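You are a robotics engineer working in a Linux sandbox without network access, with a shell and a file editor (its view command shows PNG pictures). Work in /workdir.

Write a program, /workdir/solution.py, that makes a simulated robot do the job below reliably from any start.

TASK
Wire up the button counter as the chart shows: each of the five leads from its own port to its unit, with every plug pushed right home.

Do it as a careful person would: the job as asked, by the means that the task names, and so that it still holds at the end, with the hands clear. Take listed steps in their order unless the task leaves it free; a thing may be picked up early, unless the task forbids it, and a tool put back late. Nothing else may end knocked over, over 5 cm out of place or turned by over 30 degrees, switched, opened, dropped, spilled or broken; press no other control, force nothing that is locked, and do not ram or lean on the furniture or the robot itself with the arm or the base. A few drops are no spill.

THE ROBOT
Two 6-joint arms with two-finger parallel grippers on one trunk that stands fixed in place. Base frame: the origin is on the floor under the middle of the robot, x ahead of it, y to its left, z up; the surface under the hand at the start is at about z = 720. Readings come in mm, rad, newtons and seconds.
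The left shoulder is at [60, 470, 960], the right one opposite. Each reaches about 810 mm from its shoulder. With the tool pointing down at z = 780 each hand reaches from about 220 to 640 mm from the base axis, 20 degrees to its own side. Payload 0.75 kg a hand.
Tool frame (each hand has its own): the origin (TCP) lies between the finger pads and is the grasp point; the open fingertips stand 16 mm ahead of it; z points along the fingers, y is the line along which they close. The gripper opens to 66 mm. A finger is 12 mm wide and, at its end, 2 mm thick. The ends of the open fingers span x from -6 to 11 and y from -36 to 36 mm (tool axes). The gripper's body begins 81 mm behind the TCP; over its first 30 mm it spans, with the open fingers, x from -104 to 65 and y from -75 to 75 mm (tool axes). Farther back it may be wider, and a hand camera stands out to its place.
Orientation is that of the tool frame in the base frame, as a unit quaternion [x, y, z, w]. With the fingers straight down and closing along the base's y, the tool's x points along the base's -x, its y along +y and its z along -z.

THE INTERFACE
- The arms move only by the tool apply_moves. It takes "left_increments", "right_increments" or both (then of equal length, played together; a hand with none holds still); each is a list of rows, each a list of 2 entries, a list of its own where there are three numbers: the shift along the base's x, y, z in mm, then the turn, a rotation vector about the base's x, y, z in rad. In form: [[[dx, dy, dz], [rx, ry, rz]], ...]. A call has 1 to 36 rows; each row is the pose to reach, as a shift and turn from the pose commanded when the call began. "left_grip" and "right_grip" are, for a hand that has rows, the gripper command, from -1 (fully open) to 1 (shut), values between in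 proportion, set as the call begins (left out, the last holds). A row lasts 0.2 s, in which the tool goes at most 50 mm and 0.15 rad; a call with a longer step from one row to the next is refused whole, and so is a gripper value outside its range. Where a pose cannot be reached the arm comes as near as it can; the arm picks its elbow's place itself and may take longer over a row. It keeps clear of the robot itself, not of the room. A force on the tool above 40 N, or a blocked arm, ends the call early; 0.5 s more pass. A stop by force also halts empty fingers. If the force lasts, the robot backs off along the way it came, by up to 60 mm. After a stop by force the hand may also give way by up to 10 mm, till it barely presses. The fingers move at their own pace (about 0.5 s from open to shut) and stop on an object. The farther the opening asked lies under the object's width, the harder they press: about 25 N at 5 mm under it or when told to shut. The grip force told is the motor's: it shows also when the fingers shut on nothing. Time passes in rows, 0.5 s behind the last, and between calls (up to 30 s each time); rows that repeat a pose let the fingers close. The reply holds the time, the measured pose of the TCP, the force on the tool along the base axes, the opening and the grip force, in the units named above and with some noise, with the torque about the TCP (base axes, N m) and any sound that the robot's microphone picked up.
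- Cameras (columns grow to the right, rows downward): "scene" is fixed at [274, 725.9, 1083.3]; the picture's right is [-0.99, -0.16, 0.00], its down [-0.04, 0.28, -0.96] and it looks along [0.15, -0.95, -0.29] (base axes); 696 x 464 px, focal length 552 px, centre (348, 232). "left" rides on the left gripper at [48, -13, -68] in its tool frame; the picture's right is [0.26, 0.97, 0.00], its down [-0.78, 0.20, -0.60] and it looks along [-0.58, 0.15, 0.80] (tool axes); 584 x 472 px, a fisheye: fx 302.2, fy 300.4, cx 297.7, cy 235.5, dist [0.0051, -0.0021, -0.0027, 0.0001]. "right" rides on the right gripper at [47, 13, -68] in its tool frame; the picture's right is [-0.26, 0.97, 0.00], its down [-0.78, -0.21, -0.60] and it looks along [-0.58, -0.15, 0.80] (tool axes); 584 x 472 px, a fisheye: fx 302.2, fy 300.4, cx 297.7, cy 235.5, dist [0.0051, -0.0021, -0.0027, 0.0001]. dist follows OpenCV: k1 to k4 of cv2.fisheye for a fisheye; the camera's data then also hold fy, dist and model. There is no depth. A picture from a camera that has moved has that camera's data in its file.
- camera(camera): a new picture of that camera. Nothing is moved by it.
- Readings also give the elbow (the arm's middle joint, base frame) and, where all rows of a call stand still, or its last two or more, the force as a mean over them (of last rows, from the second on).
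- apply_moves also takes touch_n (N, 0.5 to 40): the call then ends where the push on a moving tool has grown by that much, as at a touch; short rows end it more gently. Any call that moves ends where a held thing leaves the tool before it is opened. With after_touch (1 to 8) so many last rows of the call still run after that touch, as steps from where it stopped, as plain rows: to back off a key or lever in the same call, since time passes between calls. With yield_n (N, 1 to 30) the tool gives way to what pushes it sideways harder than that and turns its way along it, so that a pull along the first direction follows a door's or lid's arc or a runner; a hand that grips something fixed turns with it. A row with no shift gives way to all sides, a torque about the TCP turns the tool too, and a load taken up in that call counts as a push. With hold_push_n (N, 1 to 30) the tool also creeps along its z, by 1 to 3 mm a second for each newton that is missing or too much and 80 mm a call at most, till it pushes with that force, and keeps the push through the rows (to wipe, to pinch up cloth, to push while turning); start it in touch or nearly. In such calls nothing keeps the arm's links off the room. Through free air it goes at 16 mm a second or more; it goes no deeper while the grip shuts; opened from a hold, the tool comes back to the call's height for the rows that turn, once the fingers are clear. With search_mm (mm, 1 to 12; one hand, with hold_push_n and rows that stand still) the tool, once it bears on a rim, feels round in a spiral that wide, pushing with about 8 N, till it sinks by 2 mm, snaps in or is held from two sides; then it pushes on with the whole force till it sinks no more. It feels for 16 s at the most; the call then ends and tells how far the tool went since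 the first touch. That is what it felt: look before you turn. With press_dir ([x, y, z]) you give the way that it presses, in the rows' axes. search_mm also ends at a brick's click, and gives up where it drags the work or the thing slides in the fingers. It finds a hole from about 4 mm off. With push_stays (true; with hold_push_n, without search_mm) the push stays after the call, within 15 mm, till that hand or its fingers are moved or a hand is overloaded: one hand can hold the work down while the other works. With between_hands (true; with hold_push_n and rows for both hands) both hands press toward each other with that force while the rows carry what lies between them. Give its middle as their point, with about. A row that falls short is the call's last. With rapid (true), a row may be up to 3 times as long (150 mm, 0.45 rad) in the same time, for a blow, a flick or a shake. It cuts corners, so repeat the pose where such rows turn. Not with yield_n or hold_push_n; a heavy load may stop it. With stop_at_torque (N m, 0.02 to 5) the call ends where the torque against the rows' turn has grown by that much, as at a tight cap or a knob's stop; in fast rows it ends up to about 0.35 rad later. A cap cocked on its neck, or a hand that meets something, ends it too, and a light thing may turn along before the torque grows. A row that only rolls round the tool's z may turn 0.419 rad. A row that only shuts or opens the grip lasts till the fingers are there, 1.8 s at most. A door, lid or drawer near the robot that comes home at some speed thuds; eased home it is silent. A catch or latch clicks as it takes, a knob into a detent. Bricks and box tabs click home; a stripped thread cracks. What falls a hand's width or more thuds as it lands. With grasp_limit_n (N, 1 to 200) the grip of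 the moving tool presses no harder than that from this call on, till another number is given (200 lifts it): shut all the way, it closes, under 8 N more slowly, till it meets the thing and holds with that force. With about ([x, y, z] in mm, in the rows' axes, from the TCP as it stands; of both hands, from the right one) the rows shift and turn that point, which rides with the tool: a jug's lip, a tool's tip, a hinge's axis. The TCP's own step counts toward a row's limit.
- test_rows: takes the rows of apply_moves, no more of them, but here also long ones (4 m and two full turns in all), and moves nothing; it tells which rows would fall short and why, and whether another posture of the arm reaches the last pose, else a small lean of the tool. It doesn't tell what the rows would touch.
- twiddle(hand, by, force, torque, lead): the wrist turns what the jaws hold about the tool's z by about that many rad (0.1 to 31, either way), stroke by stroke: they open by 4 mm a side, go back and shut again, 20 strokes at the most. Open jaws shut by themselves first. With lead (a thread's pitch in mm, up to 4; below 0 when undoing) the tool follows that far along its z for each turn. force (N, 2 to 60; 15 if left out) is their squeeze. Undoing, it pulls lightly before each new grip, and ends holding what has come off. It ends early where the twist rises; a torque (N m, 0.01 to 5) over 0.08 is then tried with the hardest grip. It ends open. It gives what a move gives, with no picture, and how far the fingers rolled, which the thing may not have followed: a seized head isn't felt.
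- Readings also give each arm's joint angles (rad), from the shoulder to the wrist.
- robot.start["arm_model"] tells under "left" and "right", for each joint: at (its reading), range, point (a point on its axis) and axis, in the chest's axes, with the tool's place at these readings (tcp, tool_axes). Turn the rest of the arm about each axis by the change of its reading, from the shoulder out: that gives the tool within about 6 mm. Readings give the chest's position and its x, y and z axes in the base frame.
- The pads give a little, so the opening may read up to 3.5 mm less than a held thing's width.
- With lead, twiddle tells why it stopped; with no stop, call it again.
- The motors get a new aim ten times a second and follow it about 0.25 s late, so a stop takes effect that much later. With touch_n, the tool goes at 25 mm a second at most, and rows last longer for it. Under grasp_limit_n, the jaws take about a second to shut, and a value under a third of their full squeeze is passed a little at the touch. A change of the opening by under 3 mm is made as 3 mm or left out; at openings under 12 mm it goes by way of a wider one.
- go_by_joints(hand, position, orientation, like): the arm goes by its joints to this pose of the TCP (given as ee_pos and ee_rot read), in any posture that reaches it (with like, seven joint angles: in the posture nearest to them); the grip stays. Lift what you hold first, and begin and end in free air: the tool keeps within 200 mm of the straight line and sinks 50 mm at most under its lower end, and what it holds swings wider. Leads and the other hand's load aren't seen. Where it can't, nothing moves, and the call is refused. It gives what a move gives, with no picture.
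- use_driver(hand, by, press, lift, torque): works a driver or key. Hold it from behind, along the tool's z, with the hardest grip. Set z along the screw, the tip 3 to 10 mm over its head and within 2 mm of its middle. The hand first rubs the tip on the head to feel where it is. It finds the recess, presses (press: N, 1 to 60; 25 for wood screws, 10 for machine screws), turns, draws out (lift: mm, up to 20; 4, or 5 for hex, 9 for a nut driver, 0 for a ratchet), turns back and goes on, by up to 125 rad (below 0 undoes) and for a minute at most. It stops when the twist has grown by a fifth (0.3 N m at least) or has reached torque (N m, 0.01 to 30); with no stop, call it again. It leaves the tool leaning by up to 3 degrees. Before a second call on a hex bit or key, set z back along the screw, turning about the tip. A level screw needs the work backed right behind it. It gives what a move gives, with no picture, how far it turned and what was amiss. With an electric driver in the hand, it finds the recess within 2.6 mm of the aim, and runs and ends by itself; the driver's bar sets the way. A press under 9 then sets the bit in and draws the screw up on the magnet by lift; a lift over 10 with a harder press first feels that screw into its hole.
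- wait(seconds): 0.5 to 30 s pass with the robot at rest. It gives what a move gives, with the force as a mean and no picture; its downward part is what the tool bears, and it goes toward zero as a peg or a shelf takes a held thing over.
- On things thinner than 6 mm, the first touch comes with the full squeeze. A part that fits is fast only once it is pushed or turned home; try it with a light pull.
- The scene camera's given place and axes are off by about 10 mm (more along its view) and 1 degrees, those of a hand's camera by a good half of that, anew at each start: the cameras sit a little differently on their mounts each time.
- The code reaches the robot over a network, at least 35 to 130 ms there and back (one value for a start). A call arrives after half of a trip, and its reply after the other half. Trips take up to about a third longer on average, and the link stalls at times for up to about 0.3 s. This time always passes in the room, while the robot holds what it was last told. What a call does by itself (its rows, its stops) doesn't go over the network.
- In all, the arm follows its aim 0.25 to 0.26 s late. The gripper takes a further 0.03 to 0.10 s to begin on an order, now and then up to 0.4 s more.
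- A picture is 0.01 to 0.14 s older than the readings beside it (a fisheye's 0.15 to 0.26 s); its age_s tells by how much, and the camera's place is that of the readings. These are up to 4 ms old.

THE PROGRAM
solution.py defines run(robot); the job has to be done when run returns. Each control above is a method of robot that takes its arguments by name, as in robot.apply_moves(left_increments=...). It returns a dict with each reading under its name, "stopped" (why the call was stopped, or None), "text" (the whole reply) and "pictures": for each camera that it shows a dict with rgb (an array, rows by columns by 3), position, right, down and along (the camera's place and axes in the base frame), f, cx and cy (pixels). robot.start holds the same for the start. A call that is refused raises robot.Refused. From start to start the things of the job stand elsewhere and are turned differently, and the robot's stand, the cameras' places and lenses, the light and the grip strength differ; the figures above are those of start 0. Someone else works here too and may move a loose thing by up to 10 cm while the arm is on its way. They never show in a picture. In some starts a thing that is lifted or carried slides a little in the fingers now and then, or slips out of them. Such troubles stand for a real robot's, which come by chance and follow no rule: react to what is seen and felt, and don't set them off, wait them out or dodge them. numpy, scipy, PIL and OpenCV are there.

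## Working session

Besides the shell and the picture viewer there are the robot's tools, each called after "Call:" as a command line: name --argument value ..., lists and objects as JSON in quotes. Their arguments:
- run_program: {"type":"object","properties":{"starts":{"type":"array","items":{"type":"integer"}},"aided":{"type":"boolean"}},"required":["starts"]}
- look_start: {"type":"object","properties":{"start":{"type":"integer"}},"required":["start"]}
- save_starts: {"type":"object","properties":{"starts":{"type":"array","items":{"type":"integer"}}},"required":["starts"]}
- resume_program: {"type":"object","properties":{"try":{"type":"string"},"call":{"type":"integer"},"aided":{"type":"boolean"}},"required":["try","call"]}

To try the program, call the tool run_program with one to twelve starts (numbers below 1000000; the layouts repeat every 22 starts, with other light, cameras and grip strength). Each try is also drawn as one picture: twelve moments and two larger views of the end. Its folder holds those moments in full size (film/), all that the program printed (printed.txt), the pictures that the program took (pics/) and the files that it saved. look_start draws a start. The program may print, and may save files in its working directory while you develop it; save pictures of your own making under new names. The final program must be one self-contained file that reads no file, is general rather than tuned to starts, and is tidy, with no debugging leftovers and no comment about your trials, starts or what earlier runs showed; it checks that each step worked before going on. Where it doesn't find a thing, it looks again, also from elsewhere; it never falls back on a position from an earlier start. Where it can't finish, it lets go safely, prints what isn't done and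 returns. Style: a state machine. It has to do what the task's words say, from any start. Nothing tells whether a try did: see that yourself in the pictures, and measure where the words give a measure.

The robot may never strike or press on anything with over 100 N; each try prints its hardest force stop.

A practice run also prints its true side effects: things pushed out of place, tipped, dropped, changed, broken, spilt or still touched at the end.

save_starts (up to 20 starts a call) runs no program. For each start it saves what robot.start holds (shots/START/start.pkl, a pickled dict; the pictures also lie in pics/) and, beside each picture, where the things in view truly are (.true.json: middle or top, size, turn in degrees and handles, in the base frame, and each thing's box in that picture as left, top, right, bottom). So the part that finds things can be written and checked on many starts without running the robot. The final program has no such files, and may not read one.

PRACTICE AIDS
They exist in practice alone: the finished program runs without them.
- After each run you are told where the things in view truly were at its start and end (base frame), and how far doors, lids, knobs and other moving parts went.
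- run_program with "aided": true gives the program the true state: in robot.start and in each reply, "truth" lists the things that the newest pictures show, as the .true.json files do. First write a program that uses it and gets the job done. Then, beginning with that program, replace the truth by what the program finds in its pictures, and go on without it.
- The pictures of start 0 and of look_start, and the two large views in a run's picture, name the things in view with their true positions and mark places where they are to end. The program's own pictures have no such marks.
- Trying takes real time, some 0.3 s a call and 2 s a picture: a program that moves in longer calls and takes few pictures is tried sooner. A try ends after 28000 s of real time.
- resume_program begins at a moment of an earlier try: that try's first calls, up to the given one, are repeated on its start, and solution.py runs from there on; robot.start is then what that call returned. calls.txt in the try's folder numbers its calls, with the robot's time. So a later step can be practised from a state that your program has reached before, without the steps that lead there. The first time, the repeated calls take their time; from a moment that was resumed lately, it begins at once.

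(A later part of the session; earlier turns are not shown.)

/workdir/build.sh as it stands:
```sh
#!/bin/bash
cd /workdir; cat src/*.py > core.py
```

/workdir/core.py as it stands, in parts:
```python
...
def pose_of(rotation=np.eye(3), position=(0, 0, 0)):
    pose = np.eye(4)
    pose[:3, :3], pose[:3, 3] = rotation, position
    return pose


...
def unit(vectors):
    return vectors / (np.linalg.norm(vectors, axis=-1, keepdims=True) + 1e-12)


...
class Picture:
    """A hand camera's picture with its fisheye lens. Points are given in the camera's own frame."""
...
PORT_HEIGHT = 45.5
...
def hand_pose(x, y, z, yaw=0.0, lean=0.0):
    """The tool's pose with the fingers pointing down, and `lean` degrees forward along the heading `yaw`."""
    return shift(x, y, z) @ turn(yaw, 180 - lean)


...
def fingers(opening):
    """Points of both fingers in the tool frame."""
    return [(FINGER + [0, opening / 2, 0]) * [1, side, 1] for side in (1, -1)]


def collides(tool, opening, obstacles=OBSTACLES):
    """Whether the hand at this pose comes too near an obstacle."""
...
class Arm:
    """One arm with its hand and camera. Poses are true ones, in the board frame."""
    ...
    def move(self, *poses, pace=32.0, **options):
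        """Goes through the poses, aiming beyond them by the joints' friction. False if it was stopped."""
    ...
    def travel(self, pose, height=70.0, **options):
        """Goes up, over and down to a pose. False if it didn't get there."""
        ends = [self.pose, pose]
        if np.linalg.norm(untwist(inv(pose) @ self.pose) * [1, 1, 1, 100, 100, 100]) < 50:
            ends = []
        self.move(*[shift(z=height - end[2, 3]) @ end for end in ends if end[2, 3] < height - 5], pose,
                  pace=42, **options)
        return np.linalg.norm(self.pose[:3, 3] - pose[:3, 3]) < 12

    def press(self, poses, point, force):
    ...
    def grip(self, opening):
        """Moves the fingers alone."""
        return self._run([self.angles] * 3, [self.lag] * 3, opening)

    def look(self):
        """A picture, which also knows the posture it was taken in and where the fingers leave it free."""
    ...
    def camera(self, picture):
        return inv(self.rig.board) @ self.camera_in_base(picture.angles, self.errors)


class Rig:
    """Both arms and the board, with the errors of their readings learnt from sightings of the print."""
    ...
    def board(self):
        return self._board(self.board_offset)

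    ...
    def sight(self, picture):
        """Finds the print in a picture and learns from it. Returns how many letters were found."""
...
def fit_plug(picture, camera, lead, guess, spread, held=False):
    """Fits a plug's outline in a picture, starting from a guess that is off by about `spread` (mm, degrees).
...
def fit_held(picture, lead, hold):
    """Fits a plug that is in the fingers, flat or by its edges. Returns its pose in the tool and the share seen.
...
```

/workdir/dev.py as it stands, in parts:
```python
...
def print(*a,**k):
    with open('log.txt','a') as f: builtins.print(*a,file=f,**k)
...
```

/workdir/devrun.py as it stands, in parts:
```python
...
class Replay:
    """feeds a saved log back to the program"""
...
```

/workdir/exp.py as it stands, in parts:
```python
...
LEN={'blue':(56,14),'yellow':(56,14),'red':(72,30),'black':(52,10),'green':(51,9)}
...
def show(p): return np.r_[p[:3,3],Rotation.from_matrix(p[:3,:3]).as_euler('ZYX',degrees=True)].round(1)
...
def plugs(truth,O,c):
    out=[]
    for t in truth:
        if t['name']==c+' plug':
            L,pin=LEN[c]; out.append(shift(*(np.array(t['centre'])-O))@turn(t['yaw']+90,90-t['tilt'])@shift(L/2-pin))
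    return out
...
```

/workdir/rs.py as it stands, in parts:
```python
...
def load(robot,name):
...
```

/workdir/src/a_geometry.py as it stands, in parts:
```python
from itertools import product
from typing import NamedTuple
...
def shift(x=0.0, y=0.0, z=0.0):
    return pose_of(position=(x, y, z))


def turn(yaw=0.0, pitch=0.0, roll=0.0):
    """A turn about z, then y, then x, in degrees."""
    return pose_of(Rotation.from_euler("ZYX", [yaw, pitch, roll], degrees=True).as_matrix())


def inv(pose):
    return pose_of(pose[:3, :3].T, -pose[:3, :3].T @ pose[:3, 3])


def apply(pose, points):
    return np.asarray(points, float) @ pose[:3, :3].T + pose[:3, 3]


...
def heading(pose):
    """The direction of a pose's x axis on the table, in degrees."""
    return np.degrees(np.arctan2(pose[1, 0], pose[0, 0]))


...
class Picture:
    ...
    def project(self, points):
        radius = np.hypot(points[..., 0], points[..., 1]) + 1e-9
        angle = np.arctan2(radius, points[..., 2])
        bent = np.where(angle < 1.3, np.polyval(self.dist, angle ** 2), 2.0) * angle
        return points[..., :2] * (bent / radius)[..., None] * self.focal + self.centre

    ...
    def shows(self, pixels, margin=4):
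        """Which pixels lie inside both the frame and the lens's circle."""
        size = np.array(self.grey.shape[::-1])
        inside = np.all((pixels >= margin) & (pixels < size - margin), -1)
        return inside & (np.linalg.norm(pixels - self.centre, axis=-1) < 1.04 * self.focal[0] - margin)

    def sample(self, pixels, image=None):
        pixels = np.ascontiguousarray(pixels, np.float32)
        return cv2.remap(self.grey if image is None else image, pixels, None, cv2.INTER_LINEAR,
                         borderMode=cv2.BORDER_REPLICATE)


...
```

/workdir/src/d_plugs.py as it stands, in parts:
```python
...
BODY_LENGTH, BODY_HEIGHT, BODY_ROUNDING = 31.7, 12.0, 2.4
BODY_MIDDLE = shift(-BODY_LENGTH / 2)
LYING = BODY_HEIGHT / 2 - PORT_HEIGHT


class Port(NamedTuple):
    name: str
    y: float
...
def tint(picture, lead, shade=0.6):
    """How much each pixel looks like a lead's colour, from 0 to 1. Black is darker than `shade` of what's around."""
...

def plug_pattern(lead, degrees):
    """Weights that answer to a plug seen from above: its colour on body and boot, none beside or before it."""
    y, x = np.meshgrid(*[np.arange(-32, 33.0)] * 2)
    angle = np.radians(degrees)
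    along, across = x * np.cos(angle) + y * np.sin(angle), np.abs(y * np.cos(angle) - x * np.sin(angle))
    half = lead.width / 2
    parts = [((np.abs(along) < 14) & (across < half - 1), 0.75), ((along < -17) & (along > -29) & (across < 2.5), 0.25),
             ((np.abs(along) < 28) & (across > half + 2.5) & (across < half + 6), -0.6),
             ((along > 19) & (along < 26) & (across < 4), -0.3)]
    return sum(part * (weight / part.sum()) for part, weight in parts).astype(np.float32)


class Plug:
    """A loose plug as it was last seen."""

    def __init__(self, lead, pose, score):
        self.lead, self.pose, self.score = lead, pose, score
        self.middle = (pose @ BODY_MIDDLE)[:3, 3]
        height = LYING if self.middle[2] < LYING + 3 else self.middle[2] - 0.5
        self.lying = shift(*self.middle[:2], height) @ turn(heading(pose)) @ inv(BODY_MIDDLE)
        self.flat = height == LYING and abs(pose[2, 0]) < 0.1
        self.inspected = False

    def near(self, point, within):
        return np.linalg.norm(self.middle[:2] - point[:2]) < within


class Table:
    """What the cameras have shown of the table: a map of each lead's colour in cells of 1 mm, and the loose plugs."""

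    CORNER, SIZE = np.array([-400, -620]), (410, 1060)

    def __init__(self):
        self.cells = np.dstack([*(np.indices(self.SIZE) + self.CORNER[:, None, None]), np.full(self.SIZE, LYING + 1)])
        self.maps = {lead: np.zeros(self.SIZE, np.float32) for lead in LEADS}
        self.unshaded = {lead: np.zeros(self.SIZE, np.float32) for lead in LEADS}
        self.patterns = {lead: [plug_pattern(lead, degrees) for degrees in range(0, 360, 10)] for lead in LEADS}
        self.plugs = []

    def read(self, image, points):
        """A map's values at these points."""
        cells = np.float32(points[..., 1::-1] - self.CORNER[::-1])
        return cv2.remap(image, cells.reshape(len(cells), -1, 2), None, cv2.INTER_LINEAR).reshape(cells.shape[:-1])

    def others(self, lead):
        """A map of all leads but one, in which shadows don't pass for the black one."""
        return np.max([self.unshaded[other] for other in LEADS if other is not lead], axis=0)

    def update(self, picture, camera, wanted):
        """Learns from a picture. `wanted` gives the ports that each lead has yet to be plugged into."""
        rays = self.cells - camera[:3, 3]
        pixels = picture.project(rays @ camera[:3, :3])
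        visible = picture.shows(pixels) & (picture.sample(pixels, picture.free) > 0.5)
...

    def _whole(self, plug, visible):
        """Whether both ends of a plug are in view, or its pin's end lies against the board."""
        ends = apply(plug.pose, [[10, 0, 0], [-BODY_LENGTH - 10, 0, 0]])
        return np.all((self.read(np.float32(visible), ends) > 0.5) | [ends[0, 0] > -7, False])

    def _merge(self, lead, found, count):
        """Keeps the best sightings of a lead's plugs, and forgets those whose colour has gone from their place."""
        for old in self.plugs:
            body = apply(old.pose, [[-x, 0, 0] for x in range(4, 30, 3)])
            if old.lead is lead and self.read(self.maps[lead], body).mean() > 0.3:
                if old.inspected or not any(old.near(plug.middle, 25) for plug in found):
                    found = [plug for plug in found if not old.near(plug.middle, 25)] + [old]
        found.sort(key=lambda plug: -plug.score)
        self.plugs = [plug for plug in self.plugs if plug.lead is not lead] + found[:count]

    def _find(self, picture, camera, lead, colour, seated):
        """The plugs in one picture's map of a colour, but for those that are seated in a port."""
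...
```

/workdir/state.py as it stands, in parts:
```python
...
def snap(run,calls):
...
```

```bash
cd /workdir && python3 - <<'E'
s=open('src/d_plugs.py').read()
a=s.index('class Plug:'); b=s.index('    def _whole(self')
s=s[:a]+'''class Plug:
    """A loose plug as it was last seen. It is not `fitted` if only its lead's colour tells of it."""

    def __init__(self, lead, pose, score=0.0):
        self.lead, self.pose, self.score, self.fitted = lead, pose, score, score > 0
        self.middle = (pose @ BODY_MIDDLE)[:3, 3]
        height = LYING if self.middle[2] < LYING + 3 else self.middle[2] - 0.5
        self.lying = shift(*self.middle[:2], height) @ turn(heading(pose)) @ inv(BODY_MIDDLE)
        self.flat = height == LYING and abs(pose[2, 0]) < 0.1
        self.inspected = False

    def near(self, point, within):
        return np.linalg.norm(self.middle[:2] - point[:2]) < within


class Table:
    """What the cameras have shown of the table: a map of each lead's colour in cells of 1 mm, and the loose plugs."""

    CORNER, SIZE = np.array([-340, -620]), (340, 1060)
    EDGE, BOARD_EDGE = -300, -11

    def __init__(self):
        self.cells = np.dstack([*(np.indices(self.SIZE) + self.CORNER[:, None, None]), np.full(self.SIZE, LYING - 1)])
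        x, y = self.cells[..., 0], self.cells[..., 1]
        self.top = (self.EDGE < x) & (x < self.BOARD_EDGE) & (-595 < y) & (y < 430)
        self.maps = {lead: np.zeros(self.SIZE, np.float32) for lead in LEADS}
        self.unshaded = {lead: np.zeros(self.SIZE, np.float32) for lead in LEADS}
        self.patterns = {lead: [plug_pattern(lead, degrees) for degrees in range(0, 360, 10)] for lead in LEADS}
        self.plugs = []

    def read(self, image, points):
        """A map's values at these points."""
        cells = np.float32(points[..., 1::-1] - self.CORNER[::-1])
        return cv2.remap(image, cells.reshape(len(cells), -1, 2), None, cv2.INTER_LINEAR).reshape(cells.shape[:-1])

    def others(self, lead):
        """A map of all leads but one, in which shadows don't pass for the black one."""
        return np.max([self.unshaded[other] for other in LEADS if other is not lead], axis=0)

    def plugs_of(self, lead):
        return [plug for plug in self.plugs if plug.lead is lead]

    def forget(self, lead):
        """A lead has been moved: it has to be found again, and the others looked at before they are taken."""
        self.maps[lead][:] = self.unshaded[lead][:] = 0
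        self.plugs = [plug for plug in self.plugs if plug.lead is not lead]
        for plug in self.plugs:
            plug.inspected = False

    def update(self, picture, camera, wanted):
        """Learns from a picture. `wanted` gives the ports that each lead has yet to be plugged into."""
        rays = self.cells - camera[:3, 3]
        pixels = picture.project(rays @ camera[:3, :3])
        visible = picture.shows(pixels) & (picture.sample(pixels, picture.free) > 0.5)
        visible &= (np.hypot(rays[..., 0], rays[..., 1]) < -1.5 * rays[..., 2]) & (self.cells[..., 0] < -5)
        for lead in LEADS:
            colour = picture.sample(pixels, tint(picture, lead)) * visible
            self.maps[lead][visible] = colour[visible]
            self.unshaded[lead][visible] = (picture.sample(pixels, tint(picture, lead, 0.44)) * self.top)[visible]
            seated = [port for port in lead.ports if port not in wanted[lead]]
            found = self._find(picture, camera, lead, colour, seated) if wanted[lead] else []
            found = [plug for plug in sorted(found, key=lambda plug: -plug.score) if self._whole(plug, visible)]
            found = [plug for i, plug in enumerate(found) if not any(plug.near(p.middle, 16) for p in found[:i])]
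            self._merge(lead, found, len(wanted[lead]))

'''+s[b:]
s=s.replace('''        for old in self.plugs:
            body = apply(old.pose, [[-x, 0, 0] for x in range(4, 30, 3)])
            if old.lead is lead and self.read(self.maps[lead], body).mean() > 0.3:''','''        for old in self.plugs_of(lead):
            if self.read(self.maps[lead], apply(old.pose, [[-x, 0, 0] for x in range(4, 30, 3)])).mean() > 0.3:''')
s+='''
    def trail(self, plug):
        """Follows a lead from its plug. Returns a point and the direction toward the plug for each mm in TRAIL."""
        ridge, bends = cv2.GaussianBlur(self.maps[plug.lead], (0, 0), 1.5), np.array([0, -1, 1, -2, 2, -4, 4]) * 0.07
        straight = apply(plug.lying, [[-back, 0, 0] for back in range(TRAIL[0], 41 if plug.fitted else 11, 5)])
        paths = np.c_[straight[:, :2], np.full(len(straight), np.radians(heading(plug.lying)))][None]
        scores, knots = np.zeros(1), np.arange(TRAIL[0], TRAIL[-1] + 5, 5)
        while paths.shape[1] < len(knots):
            angles = paths[:, -1, 2:] + bends
            steps = np.dstack([paths[:, -1, :1] - 5 * np.cos(angles), paths[:, -1, 1:2] - 5 * np.sin(angles), angles])
            gains = (scores[:, None] + self.read(ridge, steps) - 3 * bends ** 2).ravel()
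            best = np.argsort(-gains)[:60]
            paths, scores = np.hstack([paths[best // len(bends)], steps.reshape(-1, 1, 3)[best]]), gains[best]
        x, y, angle = (np.interp(TRAIL, knots, values) for values in paths[0].T)
        angle = np.convolve(np.pad(angle, 7, "edge"), np.ones(15) / 15, "valid")
        return np.c_[x, y], np.c_[np.cos(angle), np.sin(angle)]

    def align(self, lead, spot):
        """Shifts and turns a pose onto the stretch of a lead that runs nearest. Returns it, or None if there is none."""
        along, across = np.meshgrid(np.arange(-12, 13, 3), [0, -7, 7], indexing="ij")
        stretch, options = np.dstack([along, across, 0 * along]), []
        for y, yaw in product(range(-22, 23), range(-40, 41, 8)):
            pose = spot @ shift(0, y) @ turn(yaw)
            middle, *flanks = self.read(self.maps[lead], apply(pose, stretch)).mean(0)
            options.append((middle - max(flanks) - abs(y) / 100 - abs(yaw) / 400, pose))
        score, pose = max(options, key=lambda option: option[0])
        return pose if score > 0.3 else None

    def trace_end(self, lead, known):
        """Follows a lead's colour from a known point, across short breaks, and takes its end for a hidden plug."""
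        colour = self.unshaded[lead]
        _, labels, sizes, _ = cv2.connectedComponentsWithStats(np.uint8(colour - cv2.blur(colour, (25, 25)) > 0.3))
        cable = np.uint8((sizes[labels, cv2.CC_STAT_AREA] > 50) & (labels > 0))
        left, places, end = cv2.dilate(cable, np.ones((13, 13))), self.cells[..., :2], None
        front = left & (np.linalg.norm(places - known[:2], axis=2) < 70)
        while front.any():
            left, end = left - front, front
            front = left & cv2.dilate(end, np.ones((7, 7)))
            if not front.any():
                front = left & cv2.dilate(end, np.ones((71, 71)))
        if end is not None:
            tip = places[end > 0].mean(0)
            near = places[cable > 0][np.argsort(np.linalg.norm(places[cable > 0] - tip, axis=1))[:120]]
            x, y = near[:15].mean(0) - near.mean(0)
            self.plugs.append(Plug(lead, shift(*near[:15].mean(0), LYING) @ turn(np.degrees(np.arctan2(y, x)))))
'''
s=s.replace('''LYING = BODY_HEIGHT / 2 - PORT_HEIGHT
''','''LYING = BODY_HEIGHT / 2 - PORT_HEIGHT

# The stretch of a lead that matters for taking its plug, in mm behind the plug's front.
TRAIL = np.arange(-30, 291)
''')
s=s.replace('''def plug_pattern(''','''def draped(picture, lead, hold):
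    """Whether another lead lies across a plug that is in the fingers."""
    pixels = picture.project(apply(inv(picture.arm.seat) @ hold, [[[-back, 0, 2] for back in range(42)]]))
    others = np.max([picture.sample(pixels, tint(picture, other, 0.44)) for other in LEADS if other is not lead], 0)
    return (others * picture.sample(pixels, picture.free) > 0.6).sum() > 2


def plug_pattern(''')
open('src/d_plugs.py','w').write(s)
E
cat > src/e_plan.py <<'E'


# ---------------------------------------------------------------- choosing what to take, and how

class Grasp(NamedTuple):
    """A way to take a lying plug: how far behind its front, how the hand is turned (degrees), and
    how far the fingertips stay above the table. A high grasp passes over cables that lie beside the plug."""

    back: int
    lean: float
    roll: float
    flip: float
    clear: float

    @property
    def by_cable(self):
        return self.back > BODY_LENGTH

    @property
    def firm(self):
        """Whether a plug that is held this way can be pushed into a port."""
        return 10 < self.back < 21 and abs(self.roll) + self.lean / 2 < 28 and not self.flip and self.clear < 2

    @property
    def cost(self):
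        return ((0.5 + self.back / 150 if self.by_cable else abs(self.back - 15) / 14)
                + abs(self.lean - 20) / 50 + (self.roll / 18) ** 2 + self.flip / 180
                + (self.clear > 2) * (0.5 + (self.lean + 2 * abs(self.roll)) / 30))

    def opening(self, lead):
        return 20 if self.by_cable else lead.width + (7 if self.roll else 10)

    def tool(self, lead, spot):
        """The tool's pose for a spot on a lead; the spot's x points toward the pin."""
        pose = turn(self.flip, 0, self.roll) @ turn(0, 180 - self.lean)
        lowest = apply(pose, np.vstack(fingers(self.opening(lead))))[:, 2].min()
        return spot @ pose @ shift(z=(self.clear - BODY_HEIGHT / 2 - lowest) / pose[2, 2])


GRASPS = [Grasp(*choice) for choice in (
    *product((15, 11, 20, 5, 26), (4, 11, 18, 26, 34), (0, -10, 10, -18, 18, -28, 28), (0, 180), (0.7, 5.2)),
    *product(range(50, 231, 12), (4, 18, 34), (0,), (0, 180), (-0.3,)))]


class Plan(NamedTuple):
    """A plug to take at a spot, and the slide along the table that frees it from under other leads.
    Without a port, it is only to be laid down somewhere handier."""

    plug: Plug
    arm: Arm
    grasp: Grasp
    spot: np.ndarray
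    slide: np.ndarray
    port: Port

    @property
    def tool(self):
        return self.grasp.tool(self.plug.lead, self.spot)


def at_port(port, x=0.0, y=0.0, z=0.0, roll=0.0):
    """A plug's pose that is so far from home in a port."""
    return shift(x, port.y + y, z) @ turn(0, 0, roll)


def showing(lead, port, roll):
    """Where a plug is held in front of its port to be measured, with the bare table behind it."""
    return at_port(port, -lead.pin - 95, 0, 28, roll)


def best_roll(arm, lead, port, hold):
    """The handiest roll about the pin for putting in a plug that has the pose `hold` in the tool, with its cost."""
    options = [(np.inf, 0)]
    for roll in (0,) if lead.keyed else (0, -15, 15, -30, 30):
        tools = [pose @ inv(hold) for pose in (at_port(port, roll=roll), showing(lead, port, roll))]
        strain = max(arm.strain(tools[0]), arm.strain(tools[1]) - 0.3)
        if strain < 1 and not collides(tools[0], lead.width):
            options.append((1.5 * strain ** 2 + abs(roll) / 60, roll))
    return min(options)


def course(lead, first, second, stiffness):
    """Points on the curve that a lead is likely to take between plugs at two poses; the second one may give way."""
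    t = np.linspace(0, 1, 40)[:, None]
    weights = np.c_[(1 - t) ** 3, 3 * t * (1 - t) ** 2, 3 * t ** 2 * (1 - t), t ** 3]
    for reach in range(40, 500, 10):
        curve = weights @ np.vstack([apply(first, [[-42, 0, 0], [-42 - reach, 0, 0]]),
                                     apply(second, [[-42 - stiffness * reach, 0, 0], [-42, 0, 0]])])[:, :2]
        if np.linalg.norm(np.diff(curve, axis=0), axis=1).sum() > lead.length - 20:
            break
    return curve


class Planner:
    """Weighs the ways to take each loose plug.

    The counter's own ports are served first, so that no lead closes a loop over the plugs that lie before them.
    """

    MOVING_COST, UNIT_PORT_COST = 3.0, 3.5

    def __init__(self, arms, table, wanted):
        self.arms, self.table, self.wanted = arms, table, wanted
        self.setbacks, self.port_costs, self.left = [], {}, []

    def _partner(self, plug):
        return next((other for other in self.table.plugs_of(plug.lead) if other is not plug), None)

    def _port(self, plug):
        """The port that a plug belongs in: the left plug of a lead goes to its left port."""
        ports, partner = self.wanted[plug.lead], self._partner(plug)
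        divide = partner.middle[1] if partner else np.mean([port.y for port in ports])
        return ports[0] if plug.middle[1] > divide else ports[-1]

    def _port_cost(self, arm, lead, port, lean):
        if (arm, port, lean) not in self.port_costs:
            hold = inv(shift(-15) @ turn(0, 180 - lean) @ shift(z=-15))
            self.port_costs[arm, port, lean] = best_roll(arm, lead, port, hold)[0]
        return self.port_costs[arm, port, lean]

    def _hindrance(self, plug, port):
        """What it costs to serve a port now: its lead may come to lie on loose plugs, or across their way."""
        lead, partner = plug.lead, self._partner(plug)
        if partner:
            curve = course(lead, at_port(port), partner.lying, 0.4)[:30]
        else:
            curve = course(lead, *map(at_port, lead.ports), 1)
        cost = self.UNIT_PORT_COST * (abs(port.y) > 100) + max(0, Table.EDGE + 20 - curve[:, 0].min()) / 30
        for other in self.table.plugs:
            if other.lead is not lead:
                body = apply(other.lying, [[[0, 0, 0]], [[-25, 0, 0]], [[-50, 0, 0]]])[..., :2]
                cost += 2 * np.exp(-(np.linalg.norm(curve - body, axis=2).min() / 35) ** 2)
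                cost += 0.4 * ((other.middle[1] - port.y) * (self._port(other).y - port.y) < 0)
        return cost

    def _clutter(self, lead, points, directions):
        """For each mm along a trail: other leads beside the plug or its cable, those over it, and its own colour."""
        across = np.arange(-16, 17)
        strip = points[:, None] + across[:, None] * (directions[:, None, ::-1] * [-1, 1])
        others = np.clip(2 * cv2.blur(self.table.read(self.table.others(lead), strip), (3, 3)) - 0.8, 0, 1)
        own = self.table.read(self.table.maps[lead], strip)
        beside = (others * (np.abs(across) < np.where(TRAIL > 42, 12, lead.width / 2 + 7)[:, None])).max(1)
        over = (others[:, 15:18].mean(1) > np.maximum(0.4, own[:, 15:18].mean(1))) & (TRAIL > -lead.pin)
        return beside, over, own[:, 13:20].max(1)

    def _ways(self, plug):
        """The grasps of a plug, each with its spot, its slide, and how much other leads are in its way."""
        points, directions = self.table.trail(plug)
        beside, over, own = self._clutter(plug.lead, points, directions)
        crossings = TRAIL[over]
        for back, grasps in groupby(GRASPS, lambda grasp: grasp.back):
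            zone, index = np.abs(TRAIL - back) < 11, back - TRAIL[0]
            if back < BODY_LENGTH and plug.fitted:
                spot = plug.lying @ shift(-back)
            elif back > BODY_LENGTH and own[zone].mean() > 0.6:
                spot = shift(*points[index], LYING) @ turn(np.degrees(np.arctan2(*directions[index, ::-1])))
            else:
                continue
            ahead, behind = crossings[crossings < back - 9], crossings[crossings >= back - 9].min(initial=999) - back
            length = ahead.max() + plug.lead.pin + 12 if len(ahead) else 20 * (behind > 120)
            length = min(length, 130) if plug.fitted else 110
            slid = spot[:2, 3] - length * spot[:2, 0]
            slid[0] = np.clip(slid[0], min(spot[0, 3], Table.EDGE + 30), -60 if length > 20 else max(spot[0, 3], -60))
            snag = 5 * np.clip(1.3 - (behind - length) / 80, 0, 1) + 3 * (behind < 11) + length / 150
            for grasp in grasps:
                yield grasp, spot, np.r_[slid - spot[:2, 3], 0], snag, beside[zone].mean() * (0.25 if grasp.clear > 2 else 1)

    def _options(self, plug, busy):
        """The plans for one plug, with their costs short of what the arm's reach adds."""
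        lead, port = plug.lead, self._port(plug)
        setbacks = [old.grasp for old in self.setbacks if old.plug.lead is lead and old.plug.near(plug.middle, 25)]
        order = self._hindrance(plug, port) + 2 * (not plug.fitted) - 0.5 * plug.inspected
        for grasp, spot, slide, snag, clutter in self._ways(plug):
            cost = order + grasp.cost + snag + 4 * clutter
            cost += sum(0.3 + 1.2 * (abs(old.back - grasp.back) < 14) + 0.5 * (old == grasp) for old in setbacks)
            for arm in self.arms:
                plan, switch = Plan(plug, arm, grasp, spot, slide, port), 0.3 * (arm is not busy)
                yield cost + switch + self.MOVING_COST, plan._replace(port=None)
                if grasp.firm and plug.flat and clutter < 0.15:
                    yield cost + switch + self._port_cost(arm, lead, port, grasp.lean), plan

    def _reach_cost(self, arm, tool, opening):
        seated = [[-BODY_LENGTH - 12, 0, port.y - 7, port.y + 7, 6]
                  for lead in LEADS for port in lead.ports if port not in self.wanted[lead]]
        obstacles, above = np.vstack([OBSTACLES, *seated]), tool @ shift(z=-90)
        if collides(tool, opening, obstacles) or collides(above, 50):
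            return np.inf
        strain = arm.strain(tool)
        return np.inf if strain > 1 or arm.strain(above) > 1.3 else strain ** 2

    def choose(self, busy):
        """The cheapest plan, or None. `busy` is the arm that is at work already."""
        options = [option for plug in self.table.plugs for option in self._options(plug, busy)]
        best, least = None, np.inf
        for cost, plan in sorted(options, key=lambda option: option[0]):
            if cost >= least:
                break
            cost += self._reach_cost(plan.arm, plan.tool, plan.grasp.opening(plan.plug.lead))
            if cost < least and self._reach_cost(plan.arm, shift(*plan.slide) @ plan.tool, 12) < np.inf:
                best, least = plan, cost
        return best

    def place(self, plan, hold, lifted):
        """A clear place for a held plug, near the pose it was lifted from, where it can be taken to a port; or None."""
        lead, table, here = plan.plug.lead, self.table, (lifted @ BODY_MIDDLE)[:2, 3]
        room = cv2.distanceTransform(np.uint8(cv2.blur(table.others(lead), (3, 3)) < 0.4), cv2.DIST_L2, 3)
        anchors = [np.array([-50, port.y]) for port in lead.ports if port not in self.wanted[lead]]
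        self.left.append((lead, plan.plug.middle[:2]))
        options = []
        for x, y, yaw in product(range(-240, -69, 20), range(-480, 361, 20), range(-120, 121, 20)):
            pose = shift(x, y, LYING) @ turn(yaw) @ inv(BODY_MIDDLE)
            axis = apply(pose, [[-back, 0, 0] for back in range(-lead.pin, max(plan.grasp.back, 70), 10)])
            stretch = sum(max(0, np.linalg.norm(axis[-1, :2] - anchor) + 100 - lead.length) for anchor in anchors)
            cost = np.clip(28 - table.read(room, axis), 0, None).max() / 6 + stretch / 20
            cost += np.hypot(*([x, y] - here)) / 150 + abs(heading(inv(lifted) @ pose)) / 120 + abs(x + 140) / 200
            cost += sum(1.5 for other, place in self.left if other is lead and np.hypot(*([x, y] - place)) < 25)
            options.append((cost, pose))
        best, least = None, np.inf
        for cost, pose in sorted(options, key=lambda option: option[0]):
            if cost >= least:
                break
            cost += self._reach_cost(plan.arm, pose @ inv(hold), 30)
            if cost < least:
                cost += self._next_cost(lead, pose)
            if cost < least:
                best, least = pose, cost
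        return best

    def _next_cost(self, lead, pose):
        """How handy a plug that lies at a pose is to put into a port."""
        port, costs = self._port(Plug(lead, pose)), [4.0]
        for arm, lean in product(self.arms, (11, 26)):
            cost = self._port_cost(arm, lead, port, lean)
            if cost < min(costs):
                tool = Grasp(15, lean, 0, 0, 0.7).tool(lead, pose @ shift(-15))
                costs.append(cost + 2 * self._reach_cost(arm, tool, lead.width + 10))
        return min(costs)
E
sed -i 's/^from itertools import product/from itertools import groupby, product/' src/a_geometry.py
```

```text
(no output)
```

```bash
cd /workdir && python3 - <<'E'
s=open('src/e_plan.py').read()
s=s.replace('''    """A plug to take at a spot, and the slide along the table that frees it from under other leads.
    Without a port, it is only to be laid down somewhere handier."""

    plug: Plug
    arm: Arm
    grasp: Grasp
    spot: np.ndarray
    slide: np.ndarray
    port: Port
''','''    """A plug to take at a spot, and the slide along the table that frees it from under other leads.
    Unless it goes `direct` to its port, it is only to be laid down somewhere handier."""

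    plug: Plug
    port: Port
    arm: Arm
    grasp: Grasp
    spot: np.ndarray
    slide: np.ndarray
    direct: bool
''')
s=s.replace('''                plan, switch = Plan(plug, arm, grasp, spot, slide, port), 0.3 * (arm is not busy)
                yield cost + switch + self.MOVING_COST, plan._replace(port=None)
                if grasp.firm and plug.flat and clutter < 0.15:
                    yield cost + switch + self._port_cost(arm, lead, port, grasp.lean), plan
''','''                plan, switch = Plan(plug, port, arm, grasp, spot, slide, False), 0.3 * (arm is not busy)
                yield cost + switch + self.MOVING_COST, plan
                if grasp.firm and plug.flat and clutter < 0.15:
                    yield cost + switch + self._port_cost(arm, lead, port, grasp.lean), plan._replace(direct=True)
''')
s=s.replace("cost += self._next_cost(lead, pose)","cost += self._next_cost(lead, plan.port, pose)")
s=s.replace('''    def _next_cost(self, lead, pose):
        """How handy a plug that lies at a pose is to put into a port."""
        port, costs = self._port(Plug(lead, pose)), [4.0]''','''    def _next_cost(self, lead, port, pose):
        """How handy a plug that lies at a pose is to put into its port."""
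        costs = [4.0]''')
open('src/e_plan.py','w').write(s)

s=open('src/c_arm.py').read()
s=s.replace('''        self.move(*[shift(z=height - end[2, 3]) @ end for end in ends if end[2, 3] < height - 5], pose,
                  pace=42, **options)
        return np.linalg.norm(self.pose[:3, 3] - pose[:3, 3]) < 12
''','''        way = [shift(z=height - end[2, 3]) @ end for end in ends if end[2, 3] < height - 5]
        if self.move(*way, pose, pace=42, **options) and not self.reached(pose):
            self.move(pose)
        return self.reached(pose)

    def reached(self, pose):
        return np.linalg.norm(self.pose[:3, 3] - pose[:3, 3]) < 12
''')
open('src/c_arm.py','w').write(s)
E
cat > src/f_job.py <<'E'


# ---------------------------------------------------------------- the job

# Poses of the hands (x, y, z, yaw, lean): for learning the arms' errors from the print, and for overlooking the table.
TOURS = {
    "right": [(-110, -40, 60, 0, 42), (-90, -60, 40, 75, 25), (-90, -150, 60, 5, 35),
              (-80, -40, 40, -45, 25), (-70, -10, 25, 10, 35), (-70, -270, 60, -10, 25)],
    "left": [(-110, 130, 60, -15, 42), (-90, 110, 40, -65, 25), (-80, 200, 70, -5, 38),
             (-80, 160, 40, 25, 30), (-70, 100, 25, -10, 38), (-70, 300, 60, -10, 35)],
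}
OVERLOOKS = [(x, y, 210, 0, lean) for y in (-330, -60, 230) for x, lean in ((-150, 10), (-240, 0))]

# Where a pin is aimed, try after try, in steps of what its socket forgives.
AIMS = [(0, 0), (0, 0), (0, 1), (0, -1), (1, 0), (-1, 0), (0.7, 1.7), (-0.7, -1.7), (-0.7, 1.7), (0.7, -1.7)]

# How a plug is worked in, row by row, as a lift and a roll (degrees): a round one is twisted, a keyed one rocked.
TWIST = [(-1, 4), (-1, 7), (0, 3), (1, -4), (1, -7), (0, -3), (0, 0)]
ROCK = [(-2, 0), (-2, 0), (2, 0), (2, 0), (-2, 0), (-2, 0), (2, 0), (2, 0), (0, 0)]
STILL = [(0, 0)] * 2


class Seating:
    """A plug that is in a port: how it was held, the push that snapped it home, and how far it stands out."""

    def __init__(self, plan, hold, roll):
        self.plan, self.hold, self.roll = plan, hold, roll
        self.snap_force, self.gap, self.pushes = None, 0.0, 0
        self.home = self.checked = False


class Job:
    """The state machine. Each state is a method that returns the next one."""

    MOST_STEPS, MOST_BLIND_SURVEYS, MOST_PUSHES = 450, 4, 5
    HARDEST_PUSH = 25.0

    def __init__(self, robot):
        self.rig, self.table = Rig(robot), Table()
        self.wanted, self.seatings = {lead: list(lead.ports) for lead in LEADS}, {}
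        self.planner = Planner(self.rig.arms, self.table, self.wanted)
        self.arm, self.focus, self.blind_surveys = self.rig.arms[1], np.array([-150, 230]), 0
        # The plug at hand: its pose in the tool, the tool's pose where it was lifted, and how putting it in goes.
        self.plan = self.hold = self.lifted = self.snap_force = None
        self.roll = self.misses = 0

    def run(self):
        state = self.calibrate
        for _ in range(self.MOST_STEPS):
            try:
                state = state()
            except self.rig.robot.Refused as refusal:
                print("A call was refused:", refusal)
                state = self.recover
            if state is None:
                break
        self.finish()

    # -- helpers

    @property
    def lead(self):
        return self.plan.plug.lead

    def park(self):
        self.arm.travel(hand_pose(-220, 70 + 400 * self.arm.sign, 170, 0, 5), opening=66)

    def use(self, arm):
        """One arm works at a time, while the other waits at its own side."""
        if arm is not self.arm:
            self.park()
            self.arm = arm
        return arm

    def look_at_table(self):
        picture = self.arm.look()
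        self.table.update(picture, self.arm.camera(picture), self.wanted)
        return picture

    def confirm(self, point):
        """Whether a plug of the lead at hand is known to lie at a point; it then counts as inspected."""
        seen = [plug for plug in self.table.plugs_of(self.lead) if plug.near(point, 25)]
        for plug in seen:
            plug.inspected = True
        return bool(seen)

    def holds_plug(self):
        return self.arm.width > BODY_HEIGHT - 2.5

    def holds_anything(self):
        return self.arm.width > 1

    def let_go(self):
        """Opens the fingers a little and draws them off along their length."""
        self.arm.grip(max(self.arm.width, self.lead.width) + 10)
        self.arm.move(self.arm.pose @ shift(z=-60))

    def lay(self, tool):
        """Lays what is held on the table with the tool at about this pose, and looks where the plug has got to."""
        arm = self.arm
        tool = shift(z=max(0.5, 1 - PORT_HEIGHT - apply(tool, np.vstack(fingers(30)))[:, 2].min())) @ tool
        self.focus = (tool @ self.hold @ BODY_MIDDLE)[:2, 3]
        if not arm.travel(shift(z=25) @ tool, height=40) and self.holds_anything():
            return False
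        arm.move(tool)
        self.let_go()
        arm.move(tool @ shift(z=-90), opening=50)
        self.look_at_table()
        self.confirm(self.focus)
        return True

    def setback(self):
        self.planner.setbacks.append(self.plan)

    def tip(self):
        """Where the held plug's tip is: how deep in the port, and how far (y, z) aside of its middle."""
        return apply(self.arm.pose @ self.hold, [self.lead.pin, 0, 0]) - [0, self.plan.port.y, 0]

    def on_line(self):
        return self.holds_plug() and np.linalg.norm(self.tip()[1:]) < 5.8

    def tool_at(self, depth, y=0.0, z=0.0, roll=0.0):
        """The tool's pose that puts the held plug's tip there."""
        return at_port(self.plan.port, depth - self.lead.pin, y, z, self.roll + roll) @ inv(self.hold)

    def press(self, force, still=False, aim=(0, 0)):
        """Pushes the held plug on, and listens for its snap. Returns how deep it is."""
        depth, motion = max(self.tip()[0], 0) + 1, STILL if still else ROCK if self.lead.keyed else TWIST
        poses = [self.tool_at(depth, aim[0], aim[1] + lift, roll) for lift, roll in motion]
        self.arm.press(poses, [0, self.plan.port.y, 0], force)
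        if self.arm.reply.get("heard") and self.tip()[0] > self.lead.pin - 5:
            self.snap_force = self.snap_force or force
        return self.tip()[0]

    def ease_off(self):
        self.arm.press([self.arm.pose], [0, self.plan.port.y, 0], 0)

    def seated(self):
        """The pose of the plug in the port at hand by a new picture, or None if none is seen there."""
        picture = self.arm.look()
        self.rig.sight(picture)
        return fit_seated(picture, self.lead, at_port(self.plan.port, roll=self.roll))

    # -- states

    def calibrate(self):
        """Each hand looks at the units' print from several sides, and again from elsewhere if it sees too little."""
        for arm in self.rig.arms:
            self.use(arm)
            for offset in (shift(), shift(-25, -20 * arm.sign, 15), shift(-10, 30 * arm.sign, 30)):
                if len(arm.sightings) < 5:
                    for view in TOURS[arm.side]:
                        arm.travel(offset @ hand_pose(*view), height=0, opening=66)
                        self.rig.sight(arm.look())
            if len(arm.sightings) < 5:
                print("The counter and its units were not found.")
                return None
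        return self.survey

    def survey(self):
        """Overlooks the table till all loose plugs are known; a hidden one is sought along its cable.

        Each survey that follows a fruitless one looks from other places.
        """
        offset = shift(0, 45 * (-1) ** self.blind_surveys, -60) if self.blind_surveys else shift()
        yaw = 25 * ((self.blind_surveys + 1) // 2) * (-1) ** self.blind_surveys
        for x, y, z, _, lean in sorted(OVERLOOKS, key=lambda view: np.hypot(*(view[:2] - self.focus))):
            if len(self.table.plugs) == sum(map(len, self.wanted.values())):
                break
            self.use(self.rig.arms[int(y > 100)]).travel(offset @ hand_pose(x, y, z, yaw, lean), opening=66)
            self.look_at_table()
        for lead, ports in self.wanted.items():
            known = [plug.middle for plug in self.table.plugs_of(lead)]
            known += [np.array([-70, port.y]) for port in lead.ports if port not in ports]
            if len(known) < 2:
                self.table.trace_end(lead, *known)
        return self.choose

    def choose(self):
        if not any(self.wanted.values()) or self.blind_surveys > self.MOST_BLIND_SURVEYS:
            return self.check
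        plan = self.planner.choose(self.arm)
        if plan is None:
            self.blind_surveys += 1
            for lead in LEADS:
                self.table.forget(lead)
            return self.survey
        self.plan, self.focus = plan, plan.plug.middle[:2]
        return self.approach if plan.plug.inspected else self.inspect

    def inspect(self):
        """Looks at the chosen plug from above: is it still there, and what lies around it?"""
        plug = self.plan.plug
        self.table.plugs[self.table.plugs.index(plug)] = Plug(plug.lead, plug.lying)
        if not self.use(self.plan.arm).travel(self.plan.tool @ shift(z=-90), opening=50):
            self.setback()
            return self.survey
        self.rig.sight(self.look_at_table())
        return self.choose if self.confirm(plug.middle) else self.survey

    def approach(self):
        """Comes down toward the plug or its cable, and corrects the aim by a close look."""
        plug, grasp, arm = self.plan.plug, self.plan.grasp, self.use(self.plan.arm)
        plug.inspected = False
        arm.travel(self.plan.tool @ shift(z=-90), opening=grasp.opening(self.lead))
        for height in (80, 45) if grasp.by_cable else (35,):
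            arm.move(self.plan.tool @ shift(z=-height))
            if grasp.by_cable:
                self.look_at_table()
                spot = self.table.align(self.lead, self.plan.spot)
            else:
                picture = arm.look()
                pose, share = fit_plug(picture, arm.camera(picture), self.lead, plug.pose, [2, 2, 1.5, 6, 3, 4])
                spot = Plug(self.lead, pose).lying @ shift(-grasp.back) if share > 0.35 else None
            if spot is None or collides(grasp.tool(self.lead, spot) @ shift(z=-3), 0):
                self.setback()
                arm.move(self.plan.tool @ shift(z=-90))
                return self.survey
            self.plan = self.plan._replace(spot=spot)
        return self.grasp

    def grasp(self):
        """Sets the fingers down on both sides, shuts them and checks what they have got."""
        arm, lead, grasp, tool = self.arm, self.lead, self.plan.grasp, self.plan.tool
        for height in (22, 10, 0):
            arm.move(tool @ shift(z=-height))
        if arm.pose[2, 3] - tool[2, 3] > 1:
            arm.move(shift(z=-0.5) @ tool)
        above = arm.pose[2, 3] - tool[2, 3]
        if above < 7:
            arm.grip(0)
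        widest = np.hypot(lead.width, BODY_HEIGHT)
        if not (self.holds_anything() if grasp.by_cable else self.holds_plug()) or arm.width > widest:
            self.setback()
            self.let_go()
            return self.survey
        self.hold = squared(inv(arm.pose) @ self.plan.spot @ shift(grasp.back), grasp)
        if not gripped_well(self.hold, 4) or lead.keyed and abs(arm.width + 1 - lead.width) > 1.2:
            self.plan = self.plan._replace(direct=False)
        for seating in self.seatings.values():
            seating.checked = False
        self.table.forget(lead)
        return self.lift

    def lift(self):
        """Draws the plug from under any lead that lies on it, raises it, and looks whether it came free."""
        arm, tool = self.arm, self.plan.tool
        self.lifted, self.misses = shift(*self.plan.slide) @ tool, 0
        arm.move(shift(z=5) @ tool, shift(z=6) @ self.lifted)
        if not arm.reached(self.lifted):
            self.lifted = tool
            return self.put_back
        if not arm.travel(shift(z=75 if self.plan.direct else 55) @ self.lifted, height=-50):
            return self.put_back
        if self.holds_plug() and not self.plan.grasp.by_cable and draped(arm.look(), self.lead, self.hold):
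            return self.put_back
        return self.present if self.plan.direct else self.set_down

    def present(self):
        """Holds the plug in front of its port and measures how it sits in the fingers."""
        arm, lead, port = self.arm, self.lead, self.plan.port
        cost, self.roll = best_roll(arm, lead, port, self.hold)
        if cost == np.inf or self.misses == len(AIMS) or not self.holds_plug():
            return self.set_down
        if not arm.travel(showing(lead, port, self.roll) @ inv(self.hold), height=0 if self.misses else 45):
            return self.put_back
        hold, share = fit_held(arm.look(), lead, self.hold)
        if share < 0.3 or not gripped_well(hold, 5) or not self.holds_plug():
            return self.set_down
        self.hold = hold
        return self.line_up

    def line_up(self):
        """Brings the pin up to the socket."""
        arm, forgiven = self.arm, 1.2 if self.lead.keyed else 2.0
        self.aim = np.array(AIMS[self.misses]) * forgiven
        target = self.aim.astype(float)
        arm.move(self.tool_at(-45, target[0], target[1] + 5), self.tool_at(-24, *target))
        if not arm.reached(self.tool_at(-24)):
            return self.put_back
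        self.rig.sight(arm.look())
        for again in range(4):
            for depth in (-24, -13, -3)[not again:]:
                arm.move(self.tool_at(depth, *target))
            miss = self.tip()[1:] - self.aim
            if np.linalg.norm(miss) < forgiven / 2 or not self.holds_plug():
                break
            target = np.clip(target - 0.7 * miss, -10, 10)
        self.snap_force = None
        return self.enter if self.on_line() else self.back_off

    def enter(self):
        """Feels with a light push whether the pin goes in."""
        for force, least in ((4, -np.inf), (7, -np.inf), (8, 1.7), (11, 2.5), (14, 3.5)):
            depth = self.press(force, force < 8 or force == 8 and self.lead.keyed, self.aim)
            if depth < least or not self.on_line():
                return self.back_off
            if depth > 4.5:
                break
        return self.push

    def push(self):
        """Works the plug in, harder whenever it stalls, till it snaps home; one more push then beds it."""
        seating, depth, force, stalls = self.seatings.get(self.plan.port), self.tip()[0], 10.0, 0
        hardest = self.HARDEST_PUSH
        if seating and seating.snap_force and seating.gap < 3:
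            force, hardest, stalls = seating.snap_force, min(hardest, seating.snap_force + 3), 1
        while not self.snap_force and stalls < 3 and depth < self.lead.pin + 4 and self.on_line():
            gain = self.press(force) - depth
            depth += gain
            if gain < 1.5 and not self.snap_force:
                stalls += force == hardest and gain < 0.7
                force = min(force + 3, hardest)
        if self.snap_force:
            self.press(force)
        return self.release if self.snap_force or seating else self.back_off

    def back_off(self):
        """Draws a plug back that didn't snap home. If it is held fast against that light pull, it is in its port."""
        self.ease_off()
        self.arm.move(shift(-max(self.tip()[0], 0) - 18) @ self.arm.pose)
        self.misses += 1
        return self.release if self.tip()[0] > 1 and self.holds_plug() else self.present

    def release(self):
        """Eases off, lets go and looks whether the plug is home."""
        arm, lead, port = self.arm, self.lead, self.plan.port
        self.ease_off()
        if port in self.wanted[lead]:
            self.wanted[lead].remove(port)
            self.seatings[port] = Seating(self.plan, self.hold, self.roll)
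        seating, felt = self.seatings[port], max(0, lead.pin - self.tip()[0])
        self.let_go()
        arm.move(shift(-5, 0, 5) @ arm.pose, opening=50)
        pose = self.seated()
        seating.gap, seating.pushes = felt if pose is None else -pose[0, 3], seating.pushes + 1
        seating.snap_force = self.snap_force or seating.snap_force
        seating.home = seating.gap < (3 if seating.snap_force else 0.8 if seating.pushes > 1 else -np.inf)
        self.focus, self.blind_surveys = np.array([-150, np.mean([other.y for other in lead.ports])]), 0
        return self.survey if seating.home or seating.pushes >= self.MOST_PUSHES else self.reseat

    def reseat(self):
        """Takes hold of a plug that may stand out of its port, to push it again."""
        seating = self.seatings[self.plan.port]
        lean = np.degrees(np.arcsin(seating.hold[2, 0]))
        self.hold, self.snap_force = inv(shift(-17) @ turn(0, 180 - lean) @ shift(z=-13)), None
        arm, tool = self.use(self.plan.arm), self.tool_at(self.lead.pin - seating.gap)
        arm.travel(tool @ shift(z=-50), opening=self.lead.width + 12)
        for height in (25, 12, 0):
            arm.move(tool @ shift(z=-height))
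        arm.grip(0)
        if self.holds_plug():
            return self.push
        self.wanted[self.lead].append(self.plan.port)
        self.wanted[self.lead].sort(key=self.lead.ports.index)
        del self.seatings[self.plan.port]
        return self.recover

    def set_down(self):
        """Lays the held plug on a clear part of the table, to be taken anew."""
        if not self.holds_anything():
            return self.recover
        place = self.planner.place(self.plan, self.hold, self.lifted @ self.hold)
        return self.survey if place is not None and self.lay(place @ inv(self.hold)) else self.put_back

    def put_back(self):
        """Returns a plug that has caught on something to where it was lifted, which takes the strain off."""
        self.setback()
        return self.survey if self.holds_anything() and self.lay(self.lifted) else self.recover

    def recover(self):
        """After a plug was lost from the fingers: gets clear and seeks it."""
        self.focus = self.arm.pose[:2, 3]
        self.arm.grip(max(self.arm.width + 8, 26))
        self.arm.move(shift(z=max(0, 70 - self.arm.pose[2, 3])) @ self.arm.pose)
        if self.plan:
            self.table.forget(self.lead)
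        return self.survey

    def check(self):
        """Looks at every port once more, since a plug may have been pulled; in doubt it is pushed again."""
        for port, seating in sorted(self.seatings.items(), key=lambda item: (item[1].plan.arm.sign, item[0].y)):
            if seating.checked:
                continue
            seating.checked, self.plan, self.roll = True, seating.plan, seating.roll
            view = shift(-5, 0, 5) @ at_port(port, roll=seating.roll) @ inv(seating.hold) @ shift(z=-60)
            self.use(seating.plan.arm).travel(view, height=40, opening=50)
            pose = self.seated()
            seating.gap = 0.0 if pose is None else -pose[0, 3]
            seating.home = pose is not None and seating.gap < 1 and abs(heading(pose)) < 3
            if not seating.home:
                return self.reseat
        return None

    def finish(self):
        if self.arm.squeeze > 5 and self.holds_anything():
            self.ease_off()
            self.let_go() if self.tip()[0] > 1 else self.put_back()
        self.park()
        missing = [f"{lead.colour} lead at {port.name}" for lead in LEADS for port in lead.ports
                   if port not in self.seatings or not self.seatings[port].home]
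        print("Not pushed home: " + ", ".join(missing) if missing else "All five leads are plugged in.")


def run(robot):
    Job(robot).run()
E
python3 - <<'E'
s=open('/workdir/src/e_plan.py').read()
s=s.replace('''def at_port(port,''','''def squared(hold, grasp):
    """A plug's pose in the tool once the pads have centred it and turned it flat against them."""
    spot, side = (hold @ shift(-grasp.back))[:3, 3] * [1, 0, 1], np.array([0, -1 if grasp.flip else 1, 0])
    along = unit(hold[:3, 0] * [1, 0, 1])
    return pose_of(np.array([along, side, np.cross(along, side)]).T, spot) @ shift(grasp.back)


def gripped_well(hold, highest):
    """Whether the pads bear on the middle of a plug's body, at most so far above its axis."""
    x, _, z = apply(inv(hold), [3, 0, 14])
    return -26 < x < -10 and z < highest


def at_port(port,''',1)
open('/workdir/src/e_plan.py','w').write(s)
s=open('/workdir/src/d_plugs.py').read()
s=s.replace('''def draped(''','''def fit_seated(picture, lead, home):
    """Fits a plug that is more or less far in the port where its pose would be `home`. None if none is seen there."""
    camera = picture.arm.camera(picture)
    guesses = [home @ shift(-x) @ turn(0, 0, roll)
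               for x in range(0, lead.pin, 5) for roll in ((0,) if lead.keyed else (0, 45))]
    pose, share = max((fit_plug(picture, camera, lead, guess, [3, 1, 0.7, 9, 2, 2]) for guess in guesses),
                      key=lambda fit: fit[1])
    return pose if share > 0.4 else None


def draped(''')
s=s.replace('''    def trace_end(self, lead, known):
        """Follows a lead's colour from a known point, across short breaks, and takes its end for a hidden plug."""
        colour = self.unshaded[lead]
''','''    def trace_end(self, lead, known=None):
        """Follows a lead's colour from a known point, across short breaks, and takes its end for a hidden plug."""
        colour, places, end = self.unshaded[lead], self.cells[..., :2], None
''').replace('''        left, places, end = cv2.dilate(cable, np.ones((13, 13))), self.cells[..., :2], None
        front = left & (np.linalg.norm(places - known[:2], axis=2) < 70)
''','''        left = cv2.dilate(cable, np.ones((13, 13)))
        known = places.reshape(-1, 2)[np.argmax(cable)] if known is None else known[:2]
        front = left & (np.linalg.norm(places - known, axis=2) < 70)
''')
open('/workdir/src/d_plugs.py','w').write(s)
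E
./build.sh; python3 -c "import core"; python3 -m pyflakes core.py 2>/dev/null | head
```

```text
(no output)
```

```bash
cd /workdir && python3 - <<'E'
s=open('src/f_job.py').read()
s=s.replace('''        arm.move(shift(z=5) @ tool, shift(z=6) @ self.lifted)
        if not arm.reached(self.lifted):
''','''        arm.move(shift(z=5) @ tool)
        if not arm.travel(shift(z=6) @ self.lifted, height=-50):
''').replace("self.plan = self.hold = self.lifted = self.snap_force = None","self.plan = self.hold = self.lifted = self.aim = self.snap_force = None")
open('src/f_job.py','w').write(s)
E
./build.sh
cat > dataset.py <<'E'
"""replays runs with their own core and saves each picture with what the job knew"""
import sys,pickle,numpy as np
from devrun import *; from tmap import old
from exp import LEN
for run in sys.argv[1:]:
    m=old(run[:3]); r=Replay(run); j=m.Job(r); out=[]; look=m.Arm.look
    def L(a):
        p=look(a); f=sys._getframe(1); who=[]
        while f and len(who)<3: who.append(f.f_code.co_name); f=f.f_back
        b=j.rig.board[:3,3]; O=np.array([496.7+50*round((b[0]-497)/50),50*round(b[1]/50),765.5]); rep=r.L[r.n][2]
        if out: out[-1]['camera']=out[-1].pop('p').arm.camera(out[-1].pop('q'))
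        out.append(dict(n=r.n,who=who,data=rep['pictures'][a.side],free=p.free>0.5,p=p,q=p,seat=a.seat,width=a.width,pose=a.pose,side=a.side,hold=j.hold,roll=j.roll,
            lead=j.plan and j.plan.plug.lead.colour,port=j.plan and j.plan.port and j.plan.port.y,wanted={l.colour:[q.y for q in w] for l,w in j.wanted.items()},
            truth=[(t['name'].split()[0],np.array(t['centre'])-O,t['yaw']+90,90-t['tilt']) for t in rep.get('truth',[]) if 'plug' in t['name']]))
        return p
    m.Arm.look=L
    try: j.run()
    except IndexError: pass
    out[-1]['camera']=out[-1].pop('p').arm.camera(out[-1].pop('q'))
    j.rig.robot=None
    rig=dict(offset=j.rig.board_offset,errors=[a.errors for a in j.rig.arms],start=r.start)
    pickle.dump((out,rig),open(f'tmp/data_{run}.pkl','wb')); print(run,len(out))
E
cat > dat.py <<'E'
import pickle,glob,types,numpy as np
from core import *
from exp import LEN,show
np.set_printoptions(precision=1,suppress=True,linewidth=200)
LD={l.colour:l for l in LEADS}
def pic(d):
    p=Picture(d['data']); p.free=np.float32(d['free']); p.arm=types.SimpleNamespace(seat=d['seat'],width=d['width'],camera=lambda q:d['camera']); return p
def data(pat='*'):
    for f in sorted(glob.glob(f'/workdir/tmp/data_{pat}.pkl')):
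        for d in pickle.load(open(f,'rb'))[0]: d['run']=f.split('data_')[1][:-4]; yield d
def err(d,P):
    L,pin=LEN[d['lead']]; c=apply(P,[pin-L/2,0,0]); T=[t for t in d['truth'] if t[0]==d['lead']]
    if not T: return np.full(5,np.nan)
    t=min(T,key=lambda t:np.linalg.norm(t[1]-c)); s=show(P); return np.r_[c-t[1],(s[3]-t[2]+180)%360-180,s[4]-t[3]]
E
(python3 dataset.py 024_start0 024_start1 024_start2 023_start3 & python3 dataset.py 024_start4 024_start7 024_start8 023_start17; wait) 2>&1 | tail -12
```

```text
All five leads are plugged in.
024_start8 113
All five leads are plugged in.
023_start17 90
Not pushed home: yellow lead at START
024_start0 157
All five leads are plugged in.
024_start1 171
All five leads are plugged in.
024_start2 95
All five leads are plugged in.
023_start3 98
```

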